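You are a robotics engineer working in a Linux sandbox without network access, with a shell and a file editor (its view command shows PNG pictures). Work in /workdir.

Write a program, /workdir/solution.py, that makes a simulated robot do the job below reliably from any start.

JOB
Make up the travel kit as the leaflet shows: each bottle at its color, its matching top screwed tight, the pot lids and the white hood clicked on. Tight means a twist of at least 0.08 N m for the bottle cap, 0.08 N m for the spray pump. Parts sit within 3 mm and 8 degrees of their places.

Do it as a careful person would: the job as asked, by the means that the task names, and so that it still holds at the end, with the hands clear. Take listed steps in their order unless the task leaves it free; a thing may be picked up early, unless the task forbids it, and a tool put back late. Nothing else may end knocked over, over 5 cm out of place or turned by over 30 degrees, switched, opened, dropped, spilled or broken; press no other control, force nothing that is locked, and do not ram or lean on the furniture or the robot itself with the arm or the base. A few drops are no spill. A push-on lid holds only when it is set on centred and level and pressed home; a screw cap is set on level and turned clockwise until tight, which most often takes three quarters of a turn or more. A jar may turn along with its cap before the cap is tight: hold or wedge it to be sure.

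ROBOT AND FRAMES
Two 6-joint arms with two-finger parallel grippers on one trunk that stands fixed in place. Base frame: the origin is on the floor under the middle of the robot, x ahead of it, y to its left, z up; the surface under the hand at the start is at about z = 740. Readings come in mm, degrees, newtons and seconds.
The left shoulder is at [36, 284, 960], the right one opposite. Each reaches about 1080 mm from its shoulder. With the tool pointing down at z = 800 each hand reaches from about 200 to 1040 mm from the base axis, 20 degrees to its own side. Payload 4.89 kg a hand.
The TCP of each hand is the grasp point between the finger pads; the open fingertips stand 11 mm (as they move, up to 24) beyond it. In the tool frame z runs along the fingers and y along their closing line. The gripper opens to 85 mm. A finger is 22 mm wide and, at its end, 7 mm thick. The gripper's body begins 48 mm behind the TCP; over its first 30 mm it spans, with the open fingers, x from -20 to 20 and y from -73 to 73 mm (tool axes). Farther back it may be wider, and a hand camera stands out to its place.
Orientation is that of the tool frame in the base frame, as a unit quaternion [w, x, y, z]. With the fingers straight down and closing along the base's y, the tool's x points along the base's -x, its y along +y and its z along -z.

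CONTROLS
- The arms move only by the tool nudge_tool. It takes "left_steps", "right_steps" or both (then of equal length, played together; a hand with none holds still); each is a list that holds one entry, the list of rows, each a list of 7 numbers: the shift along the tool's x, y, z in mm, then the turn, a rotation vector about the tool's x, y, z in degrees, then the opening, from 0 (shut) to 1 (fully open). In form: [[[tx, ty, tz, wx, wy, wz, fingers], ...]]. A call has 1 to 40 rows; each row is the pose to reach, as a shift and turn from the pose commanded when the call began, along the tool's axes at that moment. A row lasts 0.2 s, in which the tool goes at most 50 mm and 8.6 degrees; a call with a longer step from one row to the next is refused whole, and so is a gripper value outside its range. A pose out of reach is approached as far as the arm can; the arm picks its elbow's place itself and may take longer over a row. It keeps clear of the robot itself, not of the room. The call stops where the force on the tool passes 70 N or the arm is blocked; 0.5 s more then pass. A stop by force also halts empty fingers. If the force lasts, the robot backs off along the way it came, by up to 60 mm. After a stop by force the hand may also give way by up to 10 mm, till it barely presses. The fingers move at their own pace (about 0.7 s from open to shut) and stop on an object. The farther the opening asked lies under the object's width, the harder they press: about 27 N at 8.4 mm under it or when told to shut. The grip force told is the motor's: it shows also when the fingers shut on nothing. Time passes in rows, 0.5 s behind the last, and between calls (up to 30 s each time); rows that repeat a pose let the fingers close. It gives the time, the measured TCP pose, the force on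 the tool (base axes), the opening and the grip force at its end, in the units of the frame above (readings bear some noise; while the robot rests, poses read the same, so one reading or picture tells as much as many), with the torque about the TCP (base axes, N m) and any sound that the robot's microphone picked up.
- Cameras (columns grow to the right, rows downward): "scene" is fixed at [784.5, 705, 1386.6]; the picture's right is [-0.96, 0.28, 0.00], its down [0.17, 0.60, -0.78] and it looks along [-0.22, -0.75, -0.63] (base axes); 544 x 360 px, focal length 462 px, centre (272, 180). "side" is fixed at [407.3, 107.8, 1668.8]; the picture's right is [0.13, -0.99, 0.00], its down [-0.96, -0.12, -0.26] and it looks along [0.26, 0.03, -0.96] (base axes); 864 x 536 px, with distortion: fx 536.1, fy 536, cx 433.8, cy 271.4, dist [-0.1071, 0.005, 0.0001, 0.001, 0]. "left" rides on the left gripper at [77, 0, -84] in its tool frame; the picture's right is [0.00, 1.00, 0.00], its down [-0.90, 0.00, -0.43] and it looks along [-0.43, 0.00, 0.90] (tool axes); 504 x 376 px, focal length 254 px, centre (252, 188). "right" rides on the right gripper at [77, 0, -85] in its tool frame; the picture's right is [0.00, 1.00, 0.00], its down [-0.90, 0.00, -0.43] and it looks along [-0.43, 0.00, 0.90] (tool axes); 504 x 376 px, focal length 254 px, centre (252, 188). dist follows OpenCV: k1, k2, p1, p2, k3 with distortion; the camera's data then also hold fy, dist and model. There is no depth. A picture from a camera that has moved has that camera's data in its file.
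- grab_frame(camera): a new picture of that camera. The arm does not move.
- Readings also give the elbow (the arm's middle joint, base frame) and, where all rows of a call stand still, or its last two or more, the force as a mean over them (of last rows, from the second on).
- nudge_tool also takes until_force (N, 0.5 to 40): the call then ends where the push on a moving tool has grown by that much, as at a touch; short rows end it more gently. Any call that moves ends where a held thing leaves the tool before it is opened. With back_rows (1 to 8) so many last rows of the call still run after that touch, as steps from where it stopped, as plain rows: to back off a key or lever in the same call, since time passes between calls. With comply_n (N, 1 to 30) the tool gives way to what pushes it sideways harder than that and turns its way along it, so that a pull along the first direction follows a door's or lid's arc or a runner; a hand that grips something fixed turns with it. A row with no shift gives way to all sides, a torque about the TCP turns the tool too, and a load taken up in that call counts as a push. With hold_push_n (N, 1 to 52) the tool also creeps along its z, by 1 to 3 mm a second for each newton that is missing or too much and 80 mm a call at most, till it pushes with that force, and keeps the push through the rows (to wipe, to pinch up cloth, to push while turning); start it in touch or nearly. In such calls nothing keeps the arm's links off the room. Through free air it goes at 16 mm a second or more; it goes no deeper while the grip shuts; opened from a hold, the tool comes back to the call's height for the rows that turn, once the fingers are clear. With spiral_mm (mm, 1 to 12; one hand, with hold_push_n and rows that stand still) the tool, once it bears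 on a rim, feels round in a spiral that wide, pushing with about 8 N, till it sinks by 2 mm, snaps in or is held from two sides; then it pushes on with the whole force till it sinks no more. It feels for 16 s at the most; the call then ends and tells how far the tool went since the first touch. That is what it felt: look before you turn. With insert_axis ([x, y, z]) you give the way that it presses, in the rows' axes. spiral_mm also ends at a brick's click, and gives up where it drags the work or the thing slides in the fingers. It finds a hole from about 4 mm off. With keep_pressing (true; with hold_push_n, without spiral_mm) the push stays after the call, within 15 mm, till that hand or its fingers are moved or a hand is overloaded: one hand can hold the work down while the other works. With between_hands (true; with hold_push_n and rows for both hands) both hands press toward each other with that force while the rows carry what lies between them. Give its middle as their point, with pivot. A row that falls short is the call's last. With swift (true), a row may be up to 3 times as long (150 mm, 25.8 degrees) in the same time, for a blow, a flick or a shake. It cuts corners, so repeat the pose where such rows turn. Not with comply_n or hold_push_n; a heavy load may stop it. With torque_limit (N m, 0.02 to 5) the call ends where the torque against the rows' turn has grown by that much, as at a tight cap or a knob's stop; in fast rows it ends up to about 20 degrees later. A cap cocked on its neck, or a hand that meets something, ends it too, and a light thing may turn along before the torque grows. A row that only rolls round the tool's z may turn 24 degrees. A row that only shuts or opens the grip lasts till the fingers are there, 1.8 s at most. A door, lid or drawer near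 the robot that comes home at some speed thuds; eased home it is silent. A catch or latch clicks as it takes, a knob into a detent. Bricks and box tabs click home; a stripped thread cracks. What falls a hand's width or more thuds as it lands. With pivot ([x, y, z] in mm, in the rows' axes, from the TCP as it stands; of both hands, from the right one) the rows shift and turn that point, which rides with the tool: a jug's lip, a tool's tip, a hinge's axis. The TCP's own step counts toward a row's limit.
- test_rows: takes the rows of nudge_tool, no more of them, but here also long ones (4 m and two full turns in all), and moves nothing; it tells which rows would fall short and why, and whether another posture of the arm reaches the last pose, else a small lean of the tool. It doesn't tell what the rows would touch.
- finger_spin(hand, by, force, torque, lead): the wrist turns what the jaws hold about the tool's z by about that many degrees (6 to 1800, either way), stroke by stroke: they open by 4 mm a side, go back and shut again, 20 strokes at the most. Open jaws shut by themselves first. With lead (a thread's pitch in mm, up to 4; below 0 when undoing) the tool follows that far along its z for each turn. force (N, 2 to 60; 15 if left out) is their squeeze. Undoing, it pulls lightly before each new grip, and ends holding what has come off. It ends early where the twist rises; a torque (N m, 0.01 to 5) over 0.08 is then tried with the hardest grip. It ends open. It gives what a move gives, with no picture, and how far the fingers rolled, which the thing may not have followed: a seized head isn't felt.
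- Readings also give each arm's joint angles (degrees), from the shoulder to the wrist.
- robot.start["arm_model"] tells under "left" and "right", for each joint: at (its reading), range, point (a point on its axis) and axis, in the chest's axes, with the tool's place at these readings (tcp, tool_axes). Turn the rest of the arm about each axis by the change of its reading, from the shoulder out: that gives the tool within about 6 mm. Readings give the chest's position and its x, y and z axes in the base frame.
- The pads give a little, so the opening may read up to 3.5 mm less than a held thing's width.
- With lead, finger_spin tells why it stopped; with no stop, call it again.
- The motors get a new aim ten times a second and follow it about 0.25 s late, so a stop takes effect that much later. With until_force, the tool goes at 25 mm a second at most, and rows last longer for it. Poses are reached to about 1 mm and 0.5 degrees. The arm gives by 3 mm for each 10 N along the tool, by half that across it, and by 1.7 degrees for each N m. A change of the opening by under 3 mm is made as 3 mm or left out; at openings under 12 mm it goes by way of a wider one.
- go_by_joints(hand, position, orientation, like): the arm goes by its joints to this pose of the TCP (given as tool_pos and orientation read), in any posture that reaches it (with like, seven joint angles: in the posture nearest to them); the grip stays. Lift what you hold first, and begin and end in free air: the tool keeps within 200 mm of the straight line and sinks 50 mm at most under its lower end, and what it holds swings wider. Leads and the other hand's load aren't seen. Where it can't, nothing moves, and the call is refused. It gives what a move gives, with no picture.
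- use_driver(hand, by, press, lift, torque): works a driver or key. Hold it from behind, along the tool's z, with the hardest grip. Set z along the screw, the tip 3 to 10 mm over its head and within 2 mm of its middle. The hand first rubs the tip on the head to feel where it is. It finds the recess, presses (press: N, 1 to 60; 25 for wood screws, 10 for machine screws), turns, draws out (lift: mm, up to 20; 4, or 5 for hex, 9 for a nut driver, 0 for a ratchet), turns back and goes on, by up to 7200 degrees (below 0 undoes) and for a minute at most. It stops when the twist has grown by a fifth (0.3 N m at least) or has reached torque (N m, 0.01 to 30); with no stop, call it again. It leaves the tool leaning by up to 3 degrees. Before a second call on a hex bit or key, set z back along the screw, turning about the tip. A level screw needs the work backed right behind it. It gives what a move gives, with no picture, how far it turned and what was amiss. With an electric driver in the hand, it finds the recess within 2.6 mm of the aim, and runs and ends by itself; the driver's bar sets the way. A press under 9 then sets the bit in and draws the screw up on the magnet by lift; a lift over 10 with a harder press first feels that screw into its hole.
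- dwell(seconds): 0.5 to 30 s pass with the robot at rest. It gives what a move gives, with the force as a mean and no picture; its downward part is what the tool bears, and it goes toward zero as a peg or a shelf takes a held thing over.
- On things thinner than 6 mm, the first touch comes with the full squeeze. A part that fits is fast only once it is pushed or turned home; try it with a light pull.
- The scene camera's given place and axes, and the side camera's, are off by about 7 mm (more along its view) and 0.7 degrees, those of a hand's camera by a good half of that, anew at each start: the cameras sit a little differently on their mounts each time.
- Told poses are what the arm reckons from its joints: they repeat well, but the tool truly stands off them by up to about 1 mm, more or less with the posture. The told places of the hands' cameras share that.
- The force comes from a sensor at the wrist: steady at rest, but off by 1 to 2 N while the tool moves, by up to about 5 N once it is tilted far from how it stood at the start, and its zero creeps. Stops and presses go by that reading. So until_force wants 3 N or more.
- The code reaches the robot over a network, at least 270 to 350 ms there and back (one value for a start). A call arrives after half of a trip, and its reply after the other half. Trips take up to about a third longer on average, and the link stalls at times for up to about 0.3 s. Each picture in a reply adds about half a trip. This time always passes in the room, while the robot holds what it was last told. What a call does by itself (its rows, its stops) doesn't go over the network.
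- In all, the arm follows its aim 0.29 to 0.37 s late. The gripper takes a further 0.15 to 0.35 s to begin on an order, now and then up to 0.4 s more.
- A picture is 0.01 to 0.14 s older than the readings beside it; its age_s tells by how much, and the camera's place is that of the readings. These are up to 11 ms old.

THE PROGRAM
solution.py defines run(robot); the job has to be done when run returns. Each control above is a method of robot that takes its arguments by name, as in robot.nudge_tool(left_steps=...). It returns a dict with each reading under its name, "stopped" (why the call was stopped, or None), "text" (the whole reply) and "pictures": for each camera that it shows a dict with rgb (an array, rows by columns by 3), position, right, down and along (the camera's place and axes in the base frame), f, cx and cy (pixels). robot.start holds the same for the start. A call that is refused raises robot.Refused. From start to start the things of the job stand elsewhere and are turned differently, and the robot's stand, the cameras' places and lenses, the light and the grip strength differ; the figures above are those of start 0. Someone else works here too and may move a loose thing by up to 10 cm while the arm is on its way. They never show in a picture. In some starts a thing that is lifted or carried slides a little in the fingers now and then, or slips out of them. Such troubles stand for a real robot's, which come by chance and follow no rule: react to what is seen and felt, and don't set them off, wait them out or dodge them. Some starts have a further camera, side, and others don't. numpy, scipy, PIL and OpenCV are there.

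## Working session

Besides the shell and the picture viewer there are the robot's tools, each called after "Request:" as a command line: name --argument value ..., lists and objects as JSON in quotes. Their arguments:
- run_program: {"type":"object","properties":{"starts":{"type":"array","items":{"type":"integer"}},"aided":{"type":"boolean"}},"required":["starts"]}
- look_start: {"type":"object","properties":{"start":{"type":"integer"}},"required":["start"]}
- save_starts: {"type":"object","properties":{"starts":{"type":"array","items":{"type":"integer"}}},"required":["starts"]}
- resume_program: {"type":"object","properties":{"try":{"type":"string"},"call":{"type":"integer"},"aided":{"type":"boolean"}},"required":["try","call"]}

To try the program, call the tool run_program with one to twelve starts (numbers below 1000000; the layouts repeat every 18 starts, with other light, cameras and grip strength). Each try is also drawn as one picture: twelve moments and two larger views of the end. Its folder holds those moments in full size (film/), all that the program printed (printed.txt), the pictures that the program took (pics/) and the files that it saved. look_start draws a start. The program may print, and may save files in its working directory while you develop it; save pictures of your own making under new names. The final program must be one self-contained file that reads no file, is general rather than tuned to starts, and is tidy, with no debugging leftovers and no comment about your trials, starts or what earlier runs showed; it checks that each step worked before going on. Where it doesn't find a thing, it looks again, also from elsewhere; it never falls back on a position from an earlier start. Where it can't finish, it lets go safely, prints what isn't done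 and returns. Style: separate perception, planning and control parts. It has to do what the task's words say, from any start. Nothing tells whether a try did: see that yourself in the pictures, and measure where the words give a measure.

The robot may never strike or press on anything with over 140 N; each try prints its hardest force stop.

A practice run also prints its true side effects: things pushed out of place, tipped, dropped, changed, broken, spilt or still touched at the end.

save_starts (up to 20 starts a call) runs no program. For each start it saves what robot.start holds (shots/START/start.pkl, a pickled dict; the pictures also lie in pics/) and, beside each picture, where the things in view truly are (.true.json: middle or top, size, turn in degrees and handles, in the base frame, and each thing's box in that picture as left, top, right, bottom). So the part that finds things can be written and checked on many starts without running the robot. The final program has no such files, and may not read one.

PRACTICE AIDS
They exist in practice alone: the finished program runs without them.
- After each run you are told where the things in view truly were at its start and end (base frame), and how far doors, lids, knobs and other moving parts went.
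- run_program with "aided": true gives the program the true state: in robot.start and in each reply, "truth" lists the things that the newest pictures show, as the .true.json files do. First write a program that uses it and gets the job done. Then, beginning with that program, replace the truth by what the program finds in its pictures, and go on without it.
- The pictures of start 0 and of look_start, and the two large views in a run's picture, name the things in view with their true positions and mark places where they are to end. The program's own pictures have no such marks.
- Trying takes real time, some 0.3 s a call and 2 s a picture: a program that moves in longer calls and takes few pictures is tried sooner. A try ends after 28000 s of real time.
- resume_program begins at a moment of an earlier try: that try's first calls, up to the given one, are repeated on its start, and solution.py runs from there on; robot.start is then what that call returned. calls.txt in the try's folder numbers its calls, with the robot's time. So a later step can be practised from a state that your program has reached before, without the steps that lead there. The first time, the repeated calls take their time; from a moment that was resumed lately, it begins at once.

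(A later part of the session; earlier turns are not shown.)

```bash
cd /workdir; cat src/a_geometry.py src/b_models.py
```

```text
"""Make up the travel kit as its leaflet shows.

The program finds the caddy, calibrates both hand cameras on it and finds the loose parts by
fitting their shapes to its pictures. It then takes the leaflet's steps in order. Every attempt
begins with a look, so a part that was moved or has slipped is found again and taken as it lies.

Sections: geometry, models, perception, planning, control, the job.
Lengths are in mm, angles in degrees; a pose is a 4 x 4 matrix in the base frame.
"""
import contextlib
import itertools
from dataclasses import dataclass, field, replace
from functools import cached_property, lru_cache

import cv2
import numpy as np
from scipy.spatial.transform import Rotation

# ======================================================================================
# Geometry
# ======================================================================================

X, Y, Z = np.eye(3)


def make_pose(rotation=np.eye(3), position=(0, 0, 0)):
    pose = np.eye(4)
    pose[:3, :3] = rotation
    pose[:3, 3] = position
    return pose


def shift(offset):
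    return make_pose(position=offset)


def turn(axis, angle=1.0):
    return make_pose(Rotation.from_rotvec(np.multiply(axis, angle), degrees=True).as_matrix())


def inverse(pose):
    return np.linalg.inv(pose)


def transform(pose, points):
    """Points taken through a pose, or through each of a stack of poses."""
    if np.ndim(points) == 1:
        return pose[..., :3, :3] @ points + pose[..., :3, 3]
    return points @ np.swapaxes(pose[..., :3, :3], -1, -2) + pose[..., None, :3, 3]


def raised(pose, height):
    return shift(Z * height) @ pose


def turned_about(pose, point, rotation_vector):
    return shift(point) @ turn(rotation_vector) @ shift(-point) @ pose


def rotation_vector(pose):
    return Rotation.from_matrix(pose[..., :3, :3]).as_rotvec(degrees=True)


def length(vectors):
    return np.linalg.norm(vectors, axis=-1)


def unit(vectors):
    return vectors / np.maximum(length(vectors), 1e-9)[..., None]


def azimuth(vectors):
    return np.degrees(np.arctan2(vectors[..., 1], vectors[..., 0]))


def angle_between(a, b):
    return np.degrees(np.arccos(np.clip(np.sum(unit(a) * unit(b), axis=-1), -1, 1)))


def wrapped(angle):
    return (angle + 180) % 360 - 180


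def swing(a, b):
    """The rotation vector of the least turn that takes direction a to direction b."""
    return unit(np.cross(a, b)) * angle_between(a, b)


def pointing_down(yaw, pitch=0.0):
    """A tool pose with the fingers down and the camera toward yaw, pitched about the tool's y."""
    return turn(Z, yaw) @ turn(X, 180) @ turn(Y, pitch)


def lean_and_yaw(tool):
    """Split a tool's orientation into a lean away from straight down and a yaw."""
    lean = swing(-Z, tool[:3, 2])
    return lean, azimuth((turn(-lean) @ tool)[:3, 0])


def along_outline(corners, spacing):
    """Evenly spaced points on a closed polyline, their directions and the sides they lie on."""
    corners = np.array([*corners, corners[0]], float)
    sides = np.diff(corners, axis=0)
    ends = np.cumsum(length(sides))
    count = max(1, round(ends[-1] / spacing))
    run = (np.arange(count) + 0.5) * ends[-1] / count
    side = np.minimum(np.searchsorted(ends, run), len(sides) - 1)
    directions = unit(sides[side])
    return corners[side + 1] - directions * (ends[side] - run)[:, None], directions, side


# ======================================================================================
# Models: the kit
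# ======================================================================================

QUARTERS = np.radians(np.concatenate([np.linspace(a, a + 90, 12) for a in (0, 90, 180, 270)]))
QUADRANTS = np.repeat([(1, 1), (-1, 1), (-1, -1), (1, -1)], 12, axis=0)


def section(height, half_x, corner=None, half_y=None):
    """A rounded rectangle at a height; with only a half width given, a circle."""
    return height, half_x, half_y or half_x, half_x if corner is None else corner


def section_outline(height, half_x, half_y, corner):
    flat = QUADRANTS * (half_x - corner, half_y - corner)
    flat = flat + corner * np.c_[np.cos(QUARTERS), np.sin(QUARTERS)]
    return np.c_[flat, np.full(len(flat), height)]


def mark(outline, placement=np.eye(4), facing=Z, weight=1.0):
    """A closed line drawn on a face: a mouth, a rim or a label."""
    return transform(placement, section_outline(*outline)), placement[:3, :3] @ facing, weight


class Shape:
    """A solid lofted through sections stacked along its own z, with lines marked on its faces.

    colours names the colour of each band between two sections; patches, if given, are the points,
    normals and colours to look for instead. What is lower than sunk does not show.
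    """

    SPACING = 2.5

    def __init__(self, sections, colours, marks=(), patches=None, sunk=0.0):
        self.sections = np.array(sections, float)
        self.height = self.sections[-1, 0]
        self.middle = Z * self.height / 2
        self.is_round = bool(np.all(self.sections[:, 1] == self.sections[:, 3]))
        self.colours = [colours] * (len(sections) - 1) if isinstance(colours, str) else colours
        self.rings = np.array([section_outline(*s) for s in self.sections])
        self.corners = self.rings.reshape(-1, 3)
        self.radius = length(self.corners - self.middle).max()
        self.marks, self.patches, self.sunk = marks, patches, sunk

    @cached_property
    def facet_normals(self):
        """Normals by band and facet, with the foot as the first band and the top as the last."""
        between = (QUARTERS + np.r_[QUARTERS[1:], 2 * np.pi]) / 2
        outward = np.c_[np.cos(between), np.sin(between)]
        extent = np.sum(self.rings[..., :2] * outward, axis=-1)
        rise = np.diff(self.sections[:, 0])[:, None, None]
        bands = unit(np.concatenate([outward * rise, -np.diff(extent, axis=0)[..., None]], -1))
        level = np.tile(Z, (1, len(between), 1))
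        return np.concatenate([-level, bands, level])

    @cached_property
    def edges(self):
        """Points that may show as an edge: place, direction, both faces' normals, weight.

        The weight holds where both faces are seen; on the outline every point counts in full.
        """
        normals, groups = self.facet_normals, []
        colours = [self.colours[0], *self.colours, self.colours[-1]]
        for i, ring in enumerate(self.rings):
            points, directions, side = along_outline(ring, self.SPACING)
            below, above = normals[i][side], normals[i + 1][side]
            weight = 0.4 * (angle_between(below, above) > 40) + 0.6 * (colours[i] != colours[i + 1])
            groups.append((points, directions, below, above, weight))
        for i, (low, high) in enumerate(zip(self.rings, self.rings[1:])):
            count = round((high[0, 2] - low[0, 2]) / self.SPACING)
            for part in (np.arange(count) + 0.5) / max(count, 1):
                groups.append((low + part * (high - low), unit(high - low), normals[i + 1],
                               np.roll(normals[i + 1], 1, axis=0), np.zeros(len(low))))
        for outline, facing, weight in self.marks:
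            points, directions, _ = along_outline(outline, self.SPACING)
            facing = np.tile(facing, (len(points), 1))
            groups.append((points, directions, facing, facing, np.full(len(points), weight)))
        columns = [np.concatenate(column) for column in zip(*groups)]
        return [column[columns[0][:, 2] >= self.sunk] for column in columns]

    def skin(self, spacing):
        """Points all over the surface, with their normals and colours."""
        rings = [self.rings[0] * (0, 0, 1), *self.rings, self.rings[-1] * (0, 0, 1)]
        colours = [self.colours[0], *self.colours, self.colours[-1]]
        groups = []
        for low, high, normals, colour in zip(rings, rings[1:], self.facet_normals, colours):
            count = max(1, round(length(high - low).max() / spacing))
            for part in (np.arange(count) + 0.5) / count:
                points, _, side = along_outline(low + part * (high - low), spacing)
                groups.append((points, normals[side], np.full(len(points), colour)))
        return [np.concatenate(column) for column in zip(*groups)]

    @cached_property
    def dense_skin(self):
        return np.vstack([self.skin(1.0)[0], self.corners])

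    @cached_property
    def coarse_skin(self):
        return self.skin(6.0)[0]

    @cached_property
    def paint(self):
        """The surface points whose colour tells this shape apart."""
        if self.patches is not None:
            return self.patches
        points, normals, colours = self.skin(self.radius / 7)
        keep = np.ones(len(points), bool)
        for outline, facing, _ in self.marks:
            if abs(facing[2]) < 0.5:
                keep &= ~np.all((points > outline.min(0) - 1) & (points < outline.max(0) + 1), 1)
        return points[keep], normals[keep], colours[keep]

    @cached_property
    def anchor(self):
        """The shape's most telling colour and the middle of what bears it."""
        points, _, names = self.paint
        name = min(set(names), key=lambda n: n == "white")
        return name, Z * points[names == name, 2].mean()

    def contains(self, points, margin=0.0):
        """Which points, given in the shape's own frame, lie deeper inside than margin."""
        heights = self.sections[:, 0] + 1e-6 * np.arange(len(self.sections))
        half_x, half_y, corner = (np.interp(points[..., 2], heights, column)
                                  for column in self.sections[:, 1:].T)
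        dx = np.abs(points[..., 0]) - half_x + corner
        dy = np.abs(points[..., 1]) - half_y + corner
        outside = (np.hypot(np.maximum(dx, 0), np.maximum(dy, 0))
                   + np.minimum(np.maximum(dx, dy), 0) - corner)
        return ((outside < -margin) & (points[..., 2] > margin)
                & (points[..., 2] < self.height - margin))


def bottle_shape(colour):
    labels = [mark(section(17, 10, 0.1, 11.2), turn(Z, yaw) @ shift(Z * 36.8) @ turn(Y, 90))
              for yaw in (0, 90, 180, 270)]
    return Shape([section(0, 16.8, 4.5), section(61.3, 16.8, 4.5), section(65, 12, 9),
                  section(65, 9.5), section(78, 9.5)],
                 colour, labels + [mark(section(78, 7.1))])


def top_shape(radius, height, mouth, colour, bevel=0.0):
    """A cap, lid or hood: a cylinder that is open below."""
    sections = [section(0, radius), section(height - bevel, radius)]
    sections += [section(height, radius - bevel)] if bevel else []
    return Shape(sections, colour, [mark(section(0, mouth), facing=-Z)])


def stand_shape(half_width, height):
    return Shape([section(0, half_width, 4), section(height, half_width, 4)], "white",
                 [mark(section(height, 4.6))])


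# The caddy's frame lies on the table under its middle; y points to the leaflet behind it.
CADDY_TOP = 28.0
BOTTLE_POCKETS = {"teal": (-54, 26, 6), "yellow": (0, 26, 6), "pink": (54, 26, 6)}
POT_POCKETS = ((-54, -30.5, 18), (54, -30.5, 18))
FUNNEL_HOLE = (0, -30.5, 13)
FENCE = Shape([section(0, 93, 1, 65), section(11, 93, 1, 65)], "white")


def caddy_shape():
    marks, patches = [], []
    for colour, (x, y, _) in BOTTLE_POCKETS.items():
        place = shift((x, y, CADDY_TOP))
        marks += [mark(section(0, half, 0.1), place) for half in (18.2, 22.3)]
        rim = along_outline(mark(section(0, 20.25, 0.1), place)[0], 8)[0]
        patches += [(point, Z, colour) for point in rim]
    for x, y, _ in POT_POCKETS:
        marks.append(mark(section(0, 20), shift((x, y, CADDY_TOP)), weight=0.6))
    marks.append(mark(section(0, 5), shift((*FUNNEL_HOLE[:2], CADDY_TOP)), weight=0.6))
    patches += [(np.array([x, y, CADDY_TOP]), Z, "dark")
                for x in range(-75, 76, 25) for y in (-48, -28, -8)]
    return Shape([section(0, 85, 8, 58), section(CADDY_TOP, 85, 8, 58)], "dark", marks,
                 [np.array(column) for column in zip(*patches)], sunk=FENCE.height + 4)


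CADDY = caddy_shape()
PUMP_STAND = stand_shape(17.7, 56)
FUNNEL_STAND = stand_shape(15, 14)
TRAY = Shape([section(0, 47, 11), section(26, 50, 11)], "red")
FIXTURES = (TRAY, PUMP_STAND, FUNNEL_STAND)


@dataclass(frozen=True)
class Hold:
    """A stretch of a part's axis, pinched across at its width there, or else by its two ends."""
    low: float
    high: float
    width: float
    by_ends: bool = False


def short_cylinder_holds(high, width, height=None):
    height = height or high
    return Hold(0, high, width), Hold(0, height, height, by_ends=True)


@dataclass(frozen=True, eq=False)
class Kind:
    """A kind of part: its shape, the tilts at which it rests, and its holds, the main one first."""
    name: str
    shape: Shape
    tilts: tuple
    holds: tuple
    stands_firm: bool = True

    @property
    def width(self):
        return self.holds[0].width


BOTTLES = {colour: Kind(f"{colour} bottle", bottle_shape(colour), (0, 90),
                        (Hold(0, 61, 34), Hold(68, 78, 20), Hold(0, 78, 78, by_ends=True)))
           for colour in BOTTLE_POCKETS}
CAPS = {colour: Kind(f"{colour} cap", top_shape(13.05, 16.6, 10.8, colour), (0, 90, 180),
                     short_cylinder_holds(16.6, 26.6)) for colour in ("teal", "yellow")}
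PUMP = Kind("spray pump", Shape(
    [section(h, r) for h, r in ((0, 1.5), (38.5, 1.5), (45, 3.5), (52, 3.5), (52, 13.2),
                                (68.5, 13.2), (68.5, 9.3), (74.5, 9.3), (74.5, 6.5), (87.5, 6.5))],
    ["white"] * 3 + ["pink"] * 3 + ["white"] * 3),
    (90, 180), (Hold(52, 68.5, 26.6), Hold(76, 87.5, 13.2), Hold(0, 38, 3.5)), False)
HOOD = Kind("hood", top_shape(12, 23.6, 10, "white", 1.2), (0, 90, 180),
            short_cylinder_holds(23.6, 24.1))
POT = Kind("pot", Shape(
    [section(0, 18.55), section(20, 18.55), section(20, 17.15), section(26.6, 17.15)],
    "white", [mark(section(26.6, 14.2))]), (0, 90, 180), short_cylinder_holds(20, 37.1, 26.6))
LID = Kind("pot lid", top_shape(19.55, 12, 17.5, "blue"), (0, 90, 180),
           short_cylinder_holds(12, 39.5))
FUNNEL = Kind("funnel", Shape(
    [section(0, 4), section(17, 4), section(33, 16.7), section(44, 17.5)], "orange",
    [mark(section(44, 16), weight=0.7)]), (0, 69, 86, 180),
    (Hold(33, 44, 35), Hold(0, 16, 8)), False)


@dataclass(eq=False)
class Body:
    """A thing in the room, at the pose where it was last seen."""
    shape: Shape
    pose: np.ndarray
    kind: Kind = None

    @property
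    def centre(self):
        return transform(self.pose, self.shape.middle)

    @property
    def tilt(self):
        return angle_between(self.pose[:3, 2], Z)

    @property
    def heights(self):
        heights = transform(self.pose, self.shape.corners)[:, 2]
        return heights.min(), heights.max()


# ======================================================================================
# Models: the robot
# ======================================================================================

FULL_GAP = 85.0
CAMERA_ON_TOOL = make_pose(np.array([[0, -0.902, -0.431], [1, 0, 0], [0, -0.431, 0.902]]),
                           (77, 0, -84.5))


def fingertip(gap):
    """How far the fingertips stand beyond the TCP at an opening."""
    return np.sqrt(57.5 ** 2 - (gap / 2 - 5.5) ** 2) - 33


def finger_prisms(gap):
    """The convex pieces of the finger on the tool's +y side: (y, z) outline, half width in x."""
    y, z = gap / 2, fingertip(gap)
    crank = 56 + 0.2 * gap
    return [([(y, z), (y + 7.5, z), (y + 7.5, z - 38), (y, z - 38)], 11),
            ([(y + 7, z - 4), (y + 14, z - 9), (y + 15, z - 38), (y + 2, z - 50)], 11),
            ([(y + 2, z - 37), (y + 16, z - 34), (y + 34, z - 45), (y + 34, z - 56),
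              (y + 2, z - 52)], 14),
            ([(y + 1, z - 42), (y + 8, z - 37), (y + 15, z - 44), (20, -80), (5, -70)], 19.5),
            ([(y + 20, z - 50), (y + 34, z - 48), (crank + 3, -72), (crank, -92), (35, -92)], 14)]


@lru_cache(maxsize=None)
def finger_ends(gap):
    """The corners of the fingers' outer ends, in the tool frame."""
    tip = fingertip(gap)
    return np.array([(x, side * (gap / 2 + y), tip - back) for x in (-11, 11) for side in (1, -1)
                     for y, back in ((0, 0), (7.5, 0), (14, 9))])


@lru_cache(maxsize=None)
def gripper_points(gap):
    """Points on the gripper and its camera, in the tool frame."""
    groups = []
    for index, (outline, half) in enumerate(finger_prisms(gap)):
        spacing = 5 if index < 2 else 9
        flat = np.vstack([outline, along_outline(outline, spacing + 2)[0]])
        for x in np.linspace(-half, half, int(2 * half / spacing) + 1):
            groups += [np.c_[np.full(len(flat), x), flat * (side, 1)] for side in (1, -1)]
    blocks = [((-20, 20), (-38, 38), (-75, -48)), ((-30, 30), (-42, 42), (-100, -75)),
              ((-58, 42), (-42, 42), (-185, -100)), ((-58, -33), (-19, 19), (-100, -82)),
              ((42, 108), (-24, 24), (-125, -78))]
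    for block in blocks:
        axes = [np.linspace(a, b, int((b - a) / 14) + 2) for a, b in block]
        grid = np.array(list(itertools.product(*axes)))
        on_side = np.isin(grid[:, 0], block[0]) | np.isin(grid[:, 1], block[1])
        groups.append(grid[on_side | (grid[:, 2] == block[2][1])])
    return np.vstack(groups)


def swept_points(gap):
    """Points on the gripper at all openings up to gap, in the tool frame."""
    return np.vstack([gripper_points(round(gap * part)) for part in (0, 0.5, 1)])


class ArmModel:
    """Closed-form kinematics of one arm in its working posture, elbow up."""

    UPPER_ARM, FOREARM, SIDEWAYS, WRIST_LINK, HAND = 425.0, 392.0, 134.0, 100.0, 242.0
    LIMITS = np.array([(-150, 150), (-80, 105), (14, 150), (-20, 215), (25, 155), (-168, 168)])
    # From the arm's base, with y toward the other arm: where the hand is parked, and the shoulder.
    PARKING, SHOULDER = np.array([290, 0, 190]), np.array([63, 120, 0])
    DETOURS = np.array([(480, 0, 60), (340, 0, 150)])
    BALL = unit(np.array([p for p in itertools.product((-1, 0, 1), (-1, 0, 1), (-1, 0)) if any(p)]))

    def __init__(self, side, start):
        self.mirror = np.array([1, -1 if side == "left" else 1, 1])
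        self.base = np.add(start["chest position"], start["arm_model"][side]["point"][0])
        other = start["arm_model"]["right" if side == "left" else "left"]["point"][0]
        self.keep_out = [(np.add(start["chest position"], other) + place * self.mirror * (1, -1, 1),
                          radius) for place, radius in ((self.SHOULDER, 170), (self.PARKING, 195))]

    def solve(self, tools):
        """For a stack of tool poses: the joint angles, and the places of elbow and wrist joints."""
        x, z = tools[:, :3, 0] * self.mirror, tools[:, :3, 2] * self.mirror
        wrist = (tools[:, :3, 3] - self.base) * self.mirror - self.HAND * z
        with np.errstate(invalid="ignore"):
            pan = np.radians(azimuth(wrist)) - np.arcsin(self.SIDEWAYS / length(wrist[:, :2]))
            out = np.c_[np.cos(pan), np.sin(pan), 0 * pan]
            across = np.cross(Z, out)
            link = unit(np.cross(z, across))
            knuckle = wrist - self.WRIST_LINK * link
            forearm_end = knuckle - self.SIDEWAYS * across
            span = length(forearm_end)
            a, b = self.UPPER_ARM, self.FOREARM
            bend = np.arccos((span ** 2 - a ** 2 - b ** 2) / (2 * a * b))
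        lift = (np.arctan2(np.sum(forearm_end * out, 1), forearm_end[:, 2])
                - np.arctan2(b * np.sin(bend), a + b * np.cos(bend)))
        pitch = lift + bend + np.pi / 2 - np.arctan2(np.sum(link * out, 1), link[:, 2])
        roll = np.arctan2(np.sum(np.cross(x, link) * z, 1), -np.sum(link * x, 1))
        angles = np.degrees(np.c_[pan, lift, bend, pitch, np.arccos(np.sum(z * across, 1)), roll])
        elbow = a * (out * np.sin(lift)[:, None] + Z * np.cos(lift)[:, None])
        joints = np.stack([elbow, forearm_end, knuckle, wrist], axis=1)
        return angles, joints * self.mirror + self.base

    def slack(self, tools):
        """How far the arm stays from its limits and the other arm; below 0 it is out of reach."""
        angles, joints = self.solve(tools)
        rooms = [angles - self.LIMITS[:, 0], self.LIMITS[:, 1] - angles]
        rooms += [(length(joints - centre) - radius) / 5 for centre, radius in self.keep_out]
        return np.nan_to_num(np.hstack(rooms).min(axis=1), nan=-90)

    def link_points(self, tools):
        """Points on the underside of the forearm and the wrist."""
        elbow, forearm_end, knuckle, wrist = np.nan_to_num(self.solve(tools)[1]).swapaxes(0, 1)
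        centres = [wrist, knuckle, forearm_end, (wrist + knuckle) / 2]
        centres += [forearm_end + part * (elbow - forearm_end) for part in (0.2, 0.4)]
        return np.concatenate([centre[:, None] + 62 * self.BALL for centre in centres], axis=1)
```

```bash
cd /workdir; cat src/c1_perception.py src/c2_search.py
```

```text
# ======================================================================================
# Perception: pictures, and fitting shapes to their edges
# ======================================================================================


@dataclass
class Calibration:
    """How a camera truly sits relative to its told place, and how it shows the caddy's grey."""
    correction: np.ndarray = field(default_factory=lambda: np.eye(4))
    grey: tuple = (54, 52, 49)


def ramp(values, zero, one):
    return np.clip((values - zero) / (one - zero), 0, 1)


class View:
    """One picture with its camera."""

    OPPONENTS = np.array([[0.3, 0.45, 0.25], [0.9, -0.9, 0], [0.45, 0.45, -0.9]], np.float32)

    # Hue, its tolerance, and the saturations at which a pixel begins to count and counts fully.
    HUES = {"pink": (342, 16, 0.15, 0.35), "yellow": (44, 11, 0.35, 0.58),
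            "teal": (174, 26, 0.15, 0.38), "blue": (216, 20, 0.2, 0.35),
            "orange": (21, 12, 0.4, 0.55), "red": (8, 11, 0.4, 0.55)}

    def __init__(self, picture, calibration=None, tool=None, gap=None):
        self.rgb = cv2.GaussianBlur(np.asarray(picture["rgb"], np.float32), (0, 0), 0.7)
        axes = np.column_stack([picture["right"], picture["down"], picture["along"]])
        self.told = make_pose(Rotation.from_matrix(axes).as_matrix(), picture["position"])
        self.focal = picture["f"]
        self.centre = np.array([picture["cx"], picture["cy"]]) - 0.5
        self.radial = picture.get("dist", (0, 0))[:2]
        self.calibration, self.tool, self.gap = calibration or Calibration(), tool, gap
        self.colour_maps = {}

    @property
    def pose(self):
        return self.told @ self.calibration.correction

    def to_camera(self, points):
        return (points - self.pose[:3, 3]) @ self.pose[:3, :3]

    def project(self, points):
        local = self.to_camera(points)
        flat = np.clip(local[..., :2] / np.maximum(local[..., 2:], 1), -4, 4)
        if self.radial[0]:
            r2 = np.minimum(np.sum(flat ** 2, axis=-1, keepdims=True), 2)
            flat = flat * (1 + self.radial[0] * r2 + self.radial[1] * r2 ** 2)
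        return flat * self.focal + self.centre

    @cached_property
    def clear(self):
        """The pixels that are not behind the fingers or on the picture's border."""
        hidden = np.zeros(self.rgb.shape[:2], np.uint8)
        if self.tool is not None:
            for (outline, half), side in itertools.product(finger_prisms(self.gap), (1, -1)):
                corners = np.array([(x, side * y, z) for y, z in outline for x in (-half, half)])
                pixels = self.project(transform(self.tool, corners)).astype(np.int32)
                cv2.fillConvexPoly(hidden, cv2.convexHull(pixels), 1)
            hidden[-25:] = 1
        hidden[[0, -1]] = hidden[:, [0, -1]] = 1
        return cv2.dilate(hidden, np.ones((5, 5), np.uint8)) == 0

    def cells(self, pixels):
        height, width = self.rgb.shape[:2]
        cells = (pixels + 0.5).astype(int)
        return np.clip(cells[..., 1], 0, height - 1), np.clip(cells[..., 0], 0, width - 1)

    def shows(self, points):
        return self.clear[self.cells(self.project(points))]

    def colour(self, name):
        """How much each pixel looks like the named colour, from 0 to 1."""
        grey = self.calibration.grey
        if (name, grey) not in self.colour_maps:
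            balanced = np.minimum(self.rgb / np.float32(grey), np.float32(250 / max(grey)))
            hue, saturation, value = cv2.split(cv2.cvtColor(balanced, cv2.COLOR_RGB2HSV))
            if name == "dark":
                likeness = ramp(value, 2.0, 1.4) * ramp(saturation, 0.45, 0.3)
            elif name == "white":
                warmth = (balanced[..., 0] - balanced[..., 2]) / (value + 0.1)
                likeness = (ramp(saturation, 0.34, 0.26) * ramp(value, 0.7, 1.1)
                            * ramp(warmth, -0.025, 0.005))
            else:
                middle, tolerance, low, high = self.HUES[name]
                likeness = (ramp(np.abs(wrapped(hue - middle)), tolerance, tolerance / 2)
                            * ramp(saturation, low, high) * ramp(value, 0.3, 0.55))
            self.colour_maps[name, grey] = likeness.astype(np.float32)
        return self.colour_maps[name, grey]

    def likeness(self, pixels, names):
        """How much each pixel looks like the colour named for it."""
        cells = self.cells(pixels)
        return sum(self.colour(name)[cells] * (names == name) for name in set(names))

    @cached_property
    def gradients(self):
        """Slopes of brightness and colour along columns and rows, in units of a faint edge."""
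        planes = self.rgb @ self.OPPONENTS.T
        slopes = [cv2.Sobel(planes, cv2.CV_32F, dx, 1 - dx) / 8 for dx in (1, 0)]
        grain = np.median(np.hypot(length(slopes[0]), length(slopes[1])))
        faint = max(2 * grain, 0.02 * np.percentile(planes[..., 0], 70))
        return [slope / faint for slope in slopes]

    @cached_property
    def edge_maps(self):
        """For eight directions: how distinct an edge with that normal is close to each pixel."""
        gx, gy = self.gradients
        angles = np.arange(8) * np.pi / 8
        sizes = [length(gx * np.float32(np.cos(a)) + gy * np.float32(np.sin(a))) for a in angles]
        nets = (np.maximum(size - 1.2 * sizes[i - 4], 0) for i, size in enumerate(sizes))
        return np.array([cv2.dilate(net ** 2 / (net ** 2 + 3), np.ones((3, 3))) for net in nets])

    def edges_near(self, pixels, normals, reach):
        """Along each normal: the offsets at which edges cross it, and how distinct they are."""
        steps = np.arange(-np.ceil(reach) - 1, np.ceil(reach) + 2)
        tangents = normals[:, ::-1] * (-1, 1)
        across = along = 0
        for side in (-1.0, 0.0, 1.0):
            spots = (pixels + side * tangents)[:, None] + steps[:, None] * normals[:, None]
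            gx, gy = (cv2.remap(slope, spots.astype(np.float32), None, cv2.INTER_CUBIC)
                      for slope in self.gradients)
            across += (gx * normals[:, None, :1] + gy * normals[:, None, 1:]) / 3
            along += (gx * tangents[:, None, :1] + gy * tangents[:, None, 1:]) / 3
        size = length(across)
        before, here, after = size[:, :-2], size[:, 1:-1], size[:, 2:]
        peak = (here >= before) & (here > after)
        offsets = steps[1:-1] + peak * (before - after) / (2 * (before + after - 2 * here) - 1e-9)
        net = np.maximum(here - 1.2 * length(along)[:, 1:-1], 0)
        return offsets, peak * net ** 2 / (net ** 2 + 1.5)


def in_sight(points, eye, bodies):
    """Which points the eye sees past these bodies."""
    free = np.ones(len(points), bool)
    rays = unit(eye - points)
    for body in bodies:
        depth = np.sum((body.centre - points) * rays, axis=1)
        miss = length(points + depth[:, None] * rays - body.centre)
        near = np.flatnonzero(free & (miss < body.shape.radius) & (depth > -body.shape.radius))
        if len(near):
            first = np.maximum(depth[near] - body.shape.radius, 1.2)
            runs = first[:, None] + np.linspace(0, 2 * body.shape.radius, 32)
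            spots = points[near, None] + runs[..., None] * rays[near, None]
            free[near] = ~body.shape.contains(transform(inverse(body.pose), spots), 0.6).any(1)
    return free


def facing_edges(body, eye):
    """The body's edges as they show from eye: points, directions and weights."""
    points, directions, normals_a, normals_b, weights = body.shape.edges
    rays = transform(inverse(body.pose), eye) - points
    front_a, front_b = np.sum(normals_a * rays, 1) > 0, np.sum(normals_b * rays, 1) > 0
    weights = np.where(front_a != front_b, 1.0, weights * front_a)
    keep = weights > 0
    return transform(body.pose, points[keep]), directions[keep] @ body.pose[:3, :3].T, weights[keep]


class Trace:
    """A body's visible edge points in one view, with the picture's edges found near them."""

    def __init__(self, body, view, others, reach):
        points, directions, weights = facing_edges(body, view.pose[:3, 3])
        keep = view.shows(points)
        keep[keep] = in_sight(points[keep], view.pose[:3, 3], [body, *others])
        self.share = weights[keep].sum() / weights.sum()
        points, directions = points[keep], directions[keep]
        self.view, self.points = view, transform(inverse(body.pose), points)
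        self.scale = view.focal / length(body.centre - view.pose[:3, 3])
        self.reach = max(reach * self.scale, 1.5)
        self.pixels = view.project(points)
        run = view.project(points + directions) - self.pixels
        self.normals = unit(run)[:, ::-1] * (-1, 1)
        self.weights = weights[keep] * np.minimum(length(run), 1)
        if len(points):
            self.offsets, self.strengths = view.edges_near(self.pixels, self.normals, self.reach)

    def match(self, pose, width):
        """How far each point is from its likeliest edge, and how much that is trusted."""
        now = np.sum((self.view.project(transform(pose, self.points)) - self.pixels)
                     * self.normals, axis=1)
        misses = self.offsets - now[:, None]
        odds = self.strengths * np.exp(-0.5 * (misses / width) ** 2)
        total = odds.sum(axis=1)
        miss = np.sum(odds ** 2 * misses, axis=1) / (np.sum(odds ** 2, axis=1) + 1e-12)
        return miss, self.weights * total / (total + 0.3)

    def slopes(self, pose, pivot):
        """How the points move along their normals with a twist of the body, and of the camera."""
        points = transform(pose, self.points)
        local = self.view.to_camera(points)
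        pull = np.c_[self.normals, -np.sum(self.normals * local[:, :2], 1) / local[:, 2]]
        pull *= self.view.focal / local[:, 2:]
        world = pull @ self.view.pose[:3, :3].T
        return (np.c_[world, np.radians(np.cross(points - pivot, world))],
                -np.c_[pull, np.radians(np.cross(local, pull))])

    def agreement(self):
        """The share of the edge points that lie on an edge of the picture."""
        width = max(1.0, 0.7 * self.scale)
        hits = np.max(self.strengths * np.exp(-0.5 * (self.offsets / width) ** 2), axis=1)
        return hits @ self.weights / self.weights.sum()


def trace_all(body, views, others, reach):
    traces = (Trace(body, view, others, reach) for view in views)
    return [trace for trace in traces if trace.share > 0.2]


def fit_pose(body, views, spread, others=(), axes=np.eye(3), reaches=(5, 3, 1.5), camera=None):
    """A copy of the body, moved onto the edges of the views.

    spread tells how far it may shift along and turn about the axes. With a calibration given as
    camera, that camera's place on its hand is corrected along with the pose.
    """
    fitted = Body(body.shape, body.pose, body.kind)
    basis = np.kron(np.eye(2), axes)
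    prior = 1 / np.r_[spread, (4, 4, 7, 0.4, 0.4, 0.4) if camera else ()] ** 2
    moved = np.zeros(len(prior))
    for reach in reaches:
        traces = trace_all(fitted, views, others, reach)
        for narrowing in (0.6, 0.45, 0.35):
            normal, pull = np.diag(prior), -prior * moved
            for trace in traces:
                miss, trust = trace.match(fitted.pose, max(narrowing * trace.reach, 0.7))
                of_body, of_camera = trace.slopes(fitted.pose, fitted.centre)
                slopes = np.c_[of_body @ basis, of_camera][:, :len(prior)]
                normal += slopes.T @ (slopes * trust[:, None])
                pull += slopes.T @ (miss * trust)
            step = np.linalg.solve(normal, pull)
            moved += step
            twist = basis @ step[:6]
            fitted.pose = shift(twist[:3]) @ turned_about(fitted.pose, fitted.centre, twist[3:])
            if camera:
                camera.correction = camera.correction @ shift(step[6:9]) @ turn(step[9:])
    return fitted


def facing_paint(body, view, others):
    """The body's coloured points that the view's camera faces and sees, and their colours."""
    points, normals, names = body.shape.paint
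    points, eye = transform(body.pose, points), view.pose[:3, 3]
    keep = np.sum(normals @ body.pose[:3, :3].T * unit(eye - points), axis=1) > 0.3
    keep[keep] = in_sight(points[keep], eye, [body, *others])
    return points[keep], names[keep]


@dataclass
class Verdict:
    """How well a body agrees with some views."""
    edges: float = 0.0
    colour: float = 0.0
    seen: float = 0.0
    evidence: float = -np.inf

    @property
    def score(self):
        return self.edges * ramp(self.colour, 0.2, 0.7)


def judge(body, views, others=()):
    traces = trace_all(body, views, others, 1.5)
    if not traces:
        return Verdict()
    agreement = np.array([trace.agreement() for trace in traces])
    shares = np.array([trace.share for trace in traces])
    likeness = [[0.0]]
    for trace in traces:
        points, names = facing_paint(body, trace.view, others)
        shown = trace.view.shows(points)
        if shown.any():
            likeness.append(trace.view.likeness(trace.view.project(points[shown]), names[shown]))
    return Verdict(agreement @ shares / shares.sum(), np.concatenate(likeness).mean(), shares.sum(),
                   (agreement - 0.35) @ [trace.weights.sum() for trace in traces])


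# ======================================================================================
# Perception: finding things
# ======================================================================================

TABLE_GUESS = 740.0
WORK_AREA = ((-370, 245), (-225, 100))
CONVINCING, PLAUSIBLE = 0.52, 0.36

# How far a fit may shift a body along x, y and z, and turn it about them.
ON_TABLE = (4, 4, 0.05, 0.05, 0.05, 6)
NUDGED = (1.5, 1.5, 0.01, 0.01, 0.01, 0.1)
CLOSE_BY = (1, 1, 1.5, 0.05, 0.05, 6)
UPRIGHT = (2, 2, 4, 0.05, 0.05, 1)
GRIPPED = (0.1, 3, 0.05, 0.05, 0.05, 0.05)
STILL_IN_HAND = (2, 0.1, 0.5, 0.1, 1, 0.1)
ANYHOW = (6, 6, 6, 12, 12, 12)

# How a camera of unknown brightness and colour cast may show the caddy's grey.
GREY_GUESSES = [(level * red, level, level * blue) for level in (58, 95, 32) for red, blue in
                ((1, 0.96), (0.86, 1.05), (1.16, 0.87), (0.88, 0.82), (1.14, 1.12))]


def spot_caddy(view):
    """The caddy where a view shows three rims of the right colours in a row, or None."""
    step = 3.0
    x, y = np.meshgrid(np.arange(200, 1200, step), np.arange(-700, 700, step))
    plane = np.stack([x, y, np.full(x.shape, TABLE_GUESS + CADDY_TOP)], axis=-1)
    pixels = view.project(plane).astype(np.float32)

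    def seen_from_above(colour, inner, outer):
        radius = step * np.hypot(*np.mgrid[-10:11, -10:11])
        ring = np.float32((radius >= inner) & (radius <= outer))
        flat = cv2.remap(view.colour(colour) * view.clear, pixels, None, cv2.INTER_LINEAR)
        return cv2.filter2D(flat, -1, ring / ring.sum())

    hollow = seen_from_above("dark", 0, 12) ** 2
    rims = {colour: np.sqrt(np.maximum(seen_from_above(colour, 17, 27) * hollow, 0))
            for colour in BOTTLE_POCKETS}
    best, caddy = 0.002, None
    if np.prod([rim.max() for rim in rims.values()]) < best:
        return None
    for yaw in range(0, 360, 3):
        scores = 1.0
        for colour, pocket in BOTTLE_POCKETS.items():
            dx, dy = transform(turn(Z, yaw), np.array(pocket))[:2] / step
            scores = scores * cv2.warpAffine(rims[colour], np.array([[1, 0, -dx], [0, 1, -dy]]),
                                             x.shape[::-1])
        if scores.max() > best:
            place = plane.reshape(-1, 3)[scores.argmax()] - Z * CADDY_TOP
            best, caddy = scores.max(), Body(CADDY, shift(place) @ turn(Z, yaw))
    return caddy


def caddy_grey(caddy, views):
    """The colour in which these views show the caddy's grey top."""
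    samples = []
    for view in views:
        points, names = facing_paint(caddy, view, ())
        points = points[(names == "dark") & view.shows(points)]
        samples += list(view.rgb[view.cells(view.project(points))])
    return tuple(np.median(samples, axis=0).clip(1)) if samples else views[0].calibration.grey


def find_caddy(views):
    """The caddy as the clearest of these views shows it, or None; their greys are not known yet."""
    for guess in GREY_GUESSES:
        found = []
        for view in views:
            view.calibration.grey = guess
            if caddy := spot_caddy(view):
                caddy = fit_pose(caddy, [view], (8, 8, 12, 0.5, 0.5, 4), reaches=(12, 8, 5, 3))
                view.calibration.grey = caddy_grey(caddy, [view])
                verdict = judge(caddy, [view])
                if verdict.score > PLAUSIBLE and verdict.seen > 0.5:
                    found.append((verdict.score * verdict.seen, caddy.pose))
        if found:
            pose = max(found, key=lambda pair: pair[0])[1]
            return Body(CADDY, shift((*pose[:2, 3], TABLE_GUESS)) @ turn(Z, azimuth(pose[:3, 0])))
    return None


def resting_orientations(shape, tilt):
    if tilt in (0, 180):
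        yaws = [0] if shape.is_round else range(0, 90, 15)
    else:
        yaws = range(0, 360, 15)
    return [turn(Z, yaw) @ turn(X, tilt) for yaw in yaws]


def support_height(caddy, points):
    """The height of what lies under these points: a pot's pocket, the caddy or the table."""
    local = transform(inverse(caddy.pose), points) * (1, 1, 0) + Z
    heights = CADDY_TOP * CADDY.contains(local)
    for x, y, floor in POT_POCKETS:
        heights[length(local[:, :2] - (x, y)) < 10] = floor
    return caddy.pose[2, 3] + heights


def coarse_scores(body, offsets, views):
    """How well the body, shifted by each offset, agrees with the views in outline and colour."""
    totals = np.full((5, len(offsets)), 1e-6)
    for view in views:
        if not view.shows(body.centre + offsets).any():
            continue
        points, directions, weights = facing_edges(body, view.pose[:3, 3])
        keep = np.arange(len(points)) % (len(points) // 70 + 1) == 0
        keep[keep] = in_sight(points[keep], view.pose[:3, 3], [body])
        points, directions, weights = points[keep], directions[keep], weights[keep]
        run = view.project(points + directions) - view.project(points)
        bins = np.rint(azimuth(run) / 22.5 + 4).astype(int) % 8
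        cells = view.cells(view.project(points + offsets[:, None]))
        shown = view.clear[cells] * weights / weights.sum()
        totals[0] += np.sum(view.edge_maps[(bins, *cells)] * shown, axis=1)
        totals[1] += shown.sum(axis=1)
        points, names = facing_paint(body, view, ())
        points, names = points[::len(points) // 30 + 1], names[::len(points) // 30 + 1]
        pixels = view.project(points + offsets[:, None])
        shown = view.clear[view.cells(pixels)]
        totals[2] += np.sum(view.likeness(pixels, names) * shown, axis=1)
        totals[3] += shown.sum(axis=1)
    return totals[0] / (totals[1] + 0.3) * ramp(totals[2] / (totals[3] + 1), 0.1, 0.8)


def scan(shape, tilt, caddy, views, others, count):
    """The most promising poses of a shape that rests at this tilt somewhere in the work area."""
    grid = np.array(list(itertools.product(*(np.arange(a, b, 3.0) for a, b in WORK_AREA), [0])))
    spots = transform(caddy.pose, grid)
    colour, anchor = shape.anchor
    spots[:, 2] = (support_height(caddy, spots)
                   - transform(turn(X, tilt), shape.corners - anchor)[:, 2].min())
    votes = np.full((2, len(spots)), 1e-6)
    for view in views:
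        cells = view.cells(view.project(spots))
        votes += view.clear[cells] * np.array([cv2.blur(view.colour(colour), (11, 11))[cells],
                                               np.ones(len(spots))])
    keep = (votes[0] > 0.3 * votes[1]) & (votes[1] > 0.5)
    for other in others:
        keep[keep] = ~other.shape.contains(transform(inverse(other.pose), spots[keep]), -3)
    spots, tiles = spots[keep], (grid[keep, :2] // 48) @ (1, 100)
    found = []
    for tile in np.unique(tiles):
        near = spots[tiles == tile]
        for orientation in resting_orientations(shape, tilt):
            body = Body(shape, shift(near.mean(0)) @ orientation @ shift(-anchor))
            scores = coarse_scores(body, near - near.mean(0), views)
            found.append((scores.max(), shift(near[scores.argmax()] - near.mean(0)) @ body.pose))
    poses = []
    for _, pose in sorted(found, key=lambda pair: -pair[0]):
        if len(poses) < count and not any(
                length(transform(pose, anchor) - transform(other, anchor)) < 8
                and length(rotation_vector(pose @ inverse(other))) < 25 for other in poses):
            poses.append(pose)
    return poses


def overlaps(body, others):
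    points, _, names = body.shape.paint
    points = transform(body.pose, points[names == body.shape.anchor[0]])
    return any(other.shape.contains(transform(inverse(other.pose), points), 2).mean() > 0.12
               for other in others if other.shape is not CADDY)


def hollowness(body, views, others):
    """How much darker than its rim the body's mouth looks; below 0 it looks like a closed end."""
    total = 0.0
    for view, (outline, facing, _) in itertools.product(views, body.shape.marks):
        middle, eye = outline.mean(axis=0), view.pose[:3, 3]
        rings = transform(body.pose, middle + np.kron([[0.3], [0.6], [1.04], [1.12]],
                                                      outline - middle))
        if (body.pose[:3, :3] @ facing @ unit(eye - rings[0]) > 0.5 and view.shows(rings).all()
                and in_sight(rings, eye, others).mean() > 0.9):
            light = view.rgb[view.cells(view.project(rings))].max(axis=1).reshape(4, -1) + 1
            total += 0.8 - np.median(light[:2]) / np.median(light[2:].max(axis=0))
    return total


def find(shape, tilts, caddy, views, others, least, guesses=()):
    """The body of this shape that the views show best apart from others, if it scores least.

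    guesses are poses to try first. The shape is then searched for as resting at each tilt, and
    at last as leaning on something.
    """
    obstacles, tried = [caddy, *others], list(guesses)

    def fits(poses, spread, reaches=(5, 3, 1.5)):
        bodies = (fit_pose(Body(shape, pose), views, spread, obstacles, reaches=reaches)
                  for pose in poses)
        judged = [(judge(body, views, obstacles), body) for body in bodies]
        return [(verdict, body) for verdict, body in judged
                if verdict.score > PLAUSIBLE and verdict.seen > 0.7 and not overlaps(body, others)]

    def convinced():
        return any(verdict.score > CONVINCING for verdict, _ in candidates)

    candidates = fits(guesses, ON_TABLE)
    for tilt in tilts:
        if not convinced():
            poses = scan(shape, tilt, caddy, views, others, 5)
            candidates += fits(poses, ON_TABLE)
            tried += poses
    if not convinced() and tilts != (0,):
        candidates += [(replace(verdict, edges=verdict.edges - 0.08), body)
                       for verdict, body in fits(tried, ANYHOW, (9, 7, 5, 3, 1.5))]
    verdict, body = max(candidates, key=lambda pair: pair[0].score, default=(Verdict(), None))
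    if verdict.score < least:
        return None
    if 180 not in tilts:
        return body
    ends = [(judge(body, views, obstacles), body),
            *fits([body.pose @ shift(2 * shape.middle) @ turn(X, 180)], ON_TABLE)]
    return max(ends, key=lambda end: end[0].evidence + 60 * hollowness(end[1], views, obstacles))[1]


def fit_in_hand(part, view):
    """The held part as the hand's own view shows it, or None; it may have slid outward."""
    axes = view.tool[:3, :3]
    best = (Verdict(), None)
    for outward, across in itertools.product((0, 6, 12), (0, -5, 5)):
        moved = Body(part.shape, shift(axes @ (across, 0, outward)) @ part.pose, part.kind)
        for freedom in (2, 0.1):
            fitted = fit_pose(moved, [view], (1, 0.1, freedom, 0.1, 2, 0.1), axes=axes)
            if (fitted.centre - part.centre) @ axes[:, 2] > 0:
                break
        verdict = judge(fitted, [view])
        if verdict.score > best[0].score:
            best = (verdict, fitted)
        if verdict.score > CONVINCING:
            break
    return best[1] if best[0].score > PLAUSIBLE else None
```

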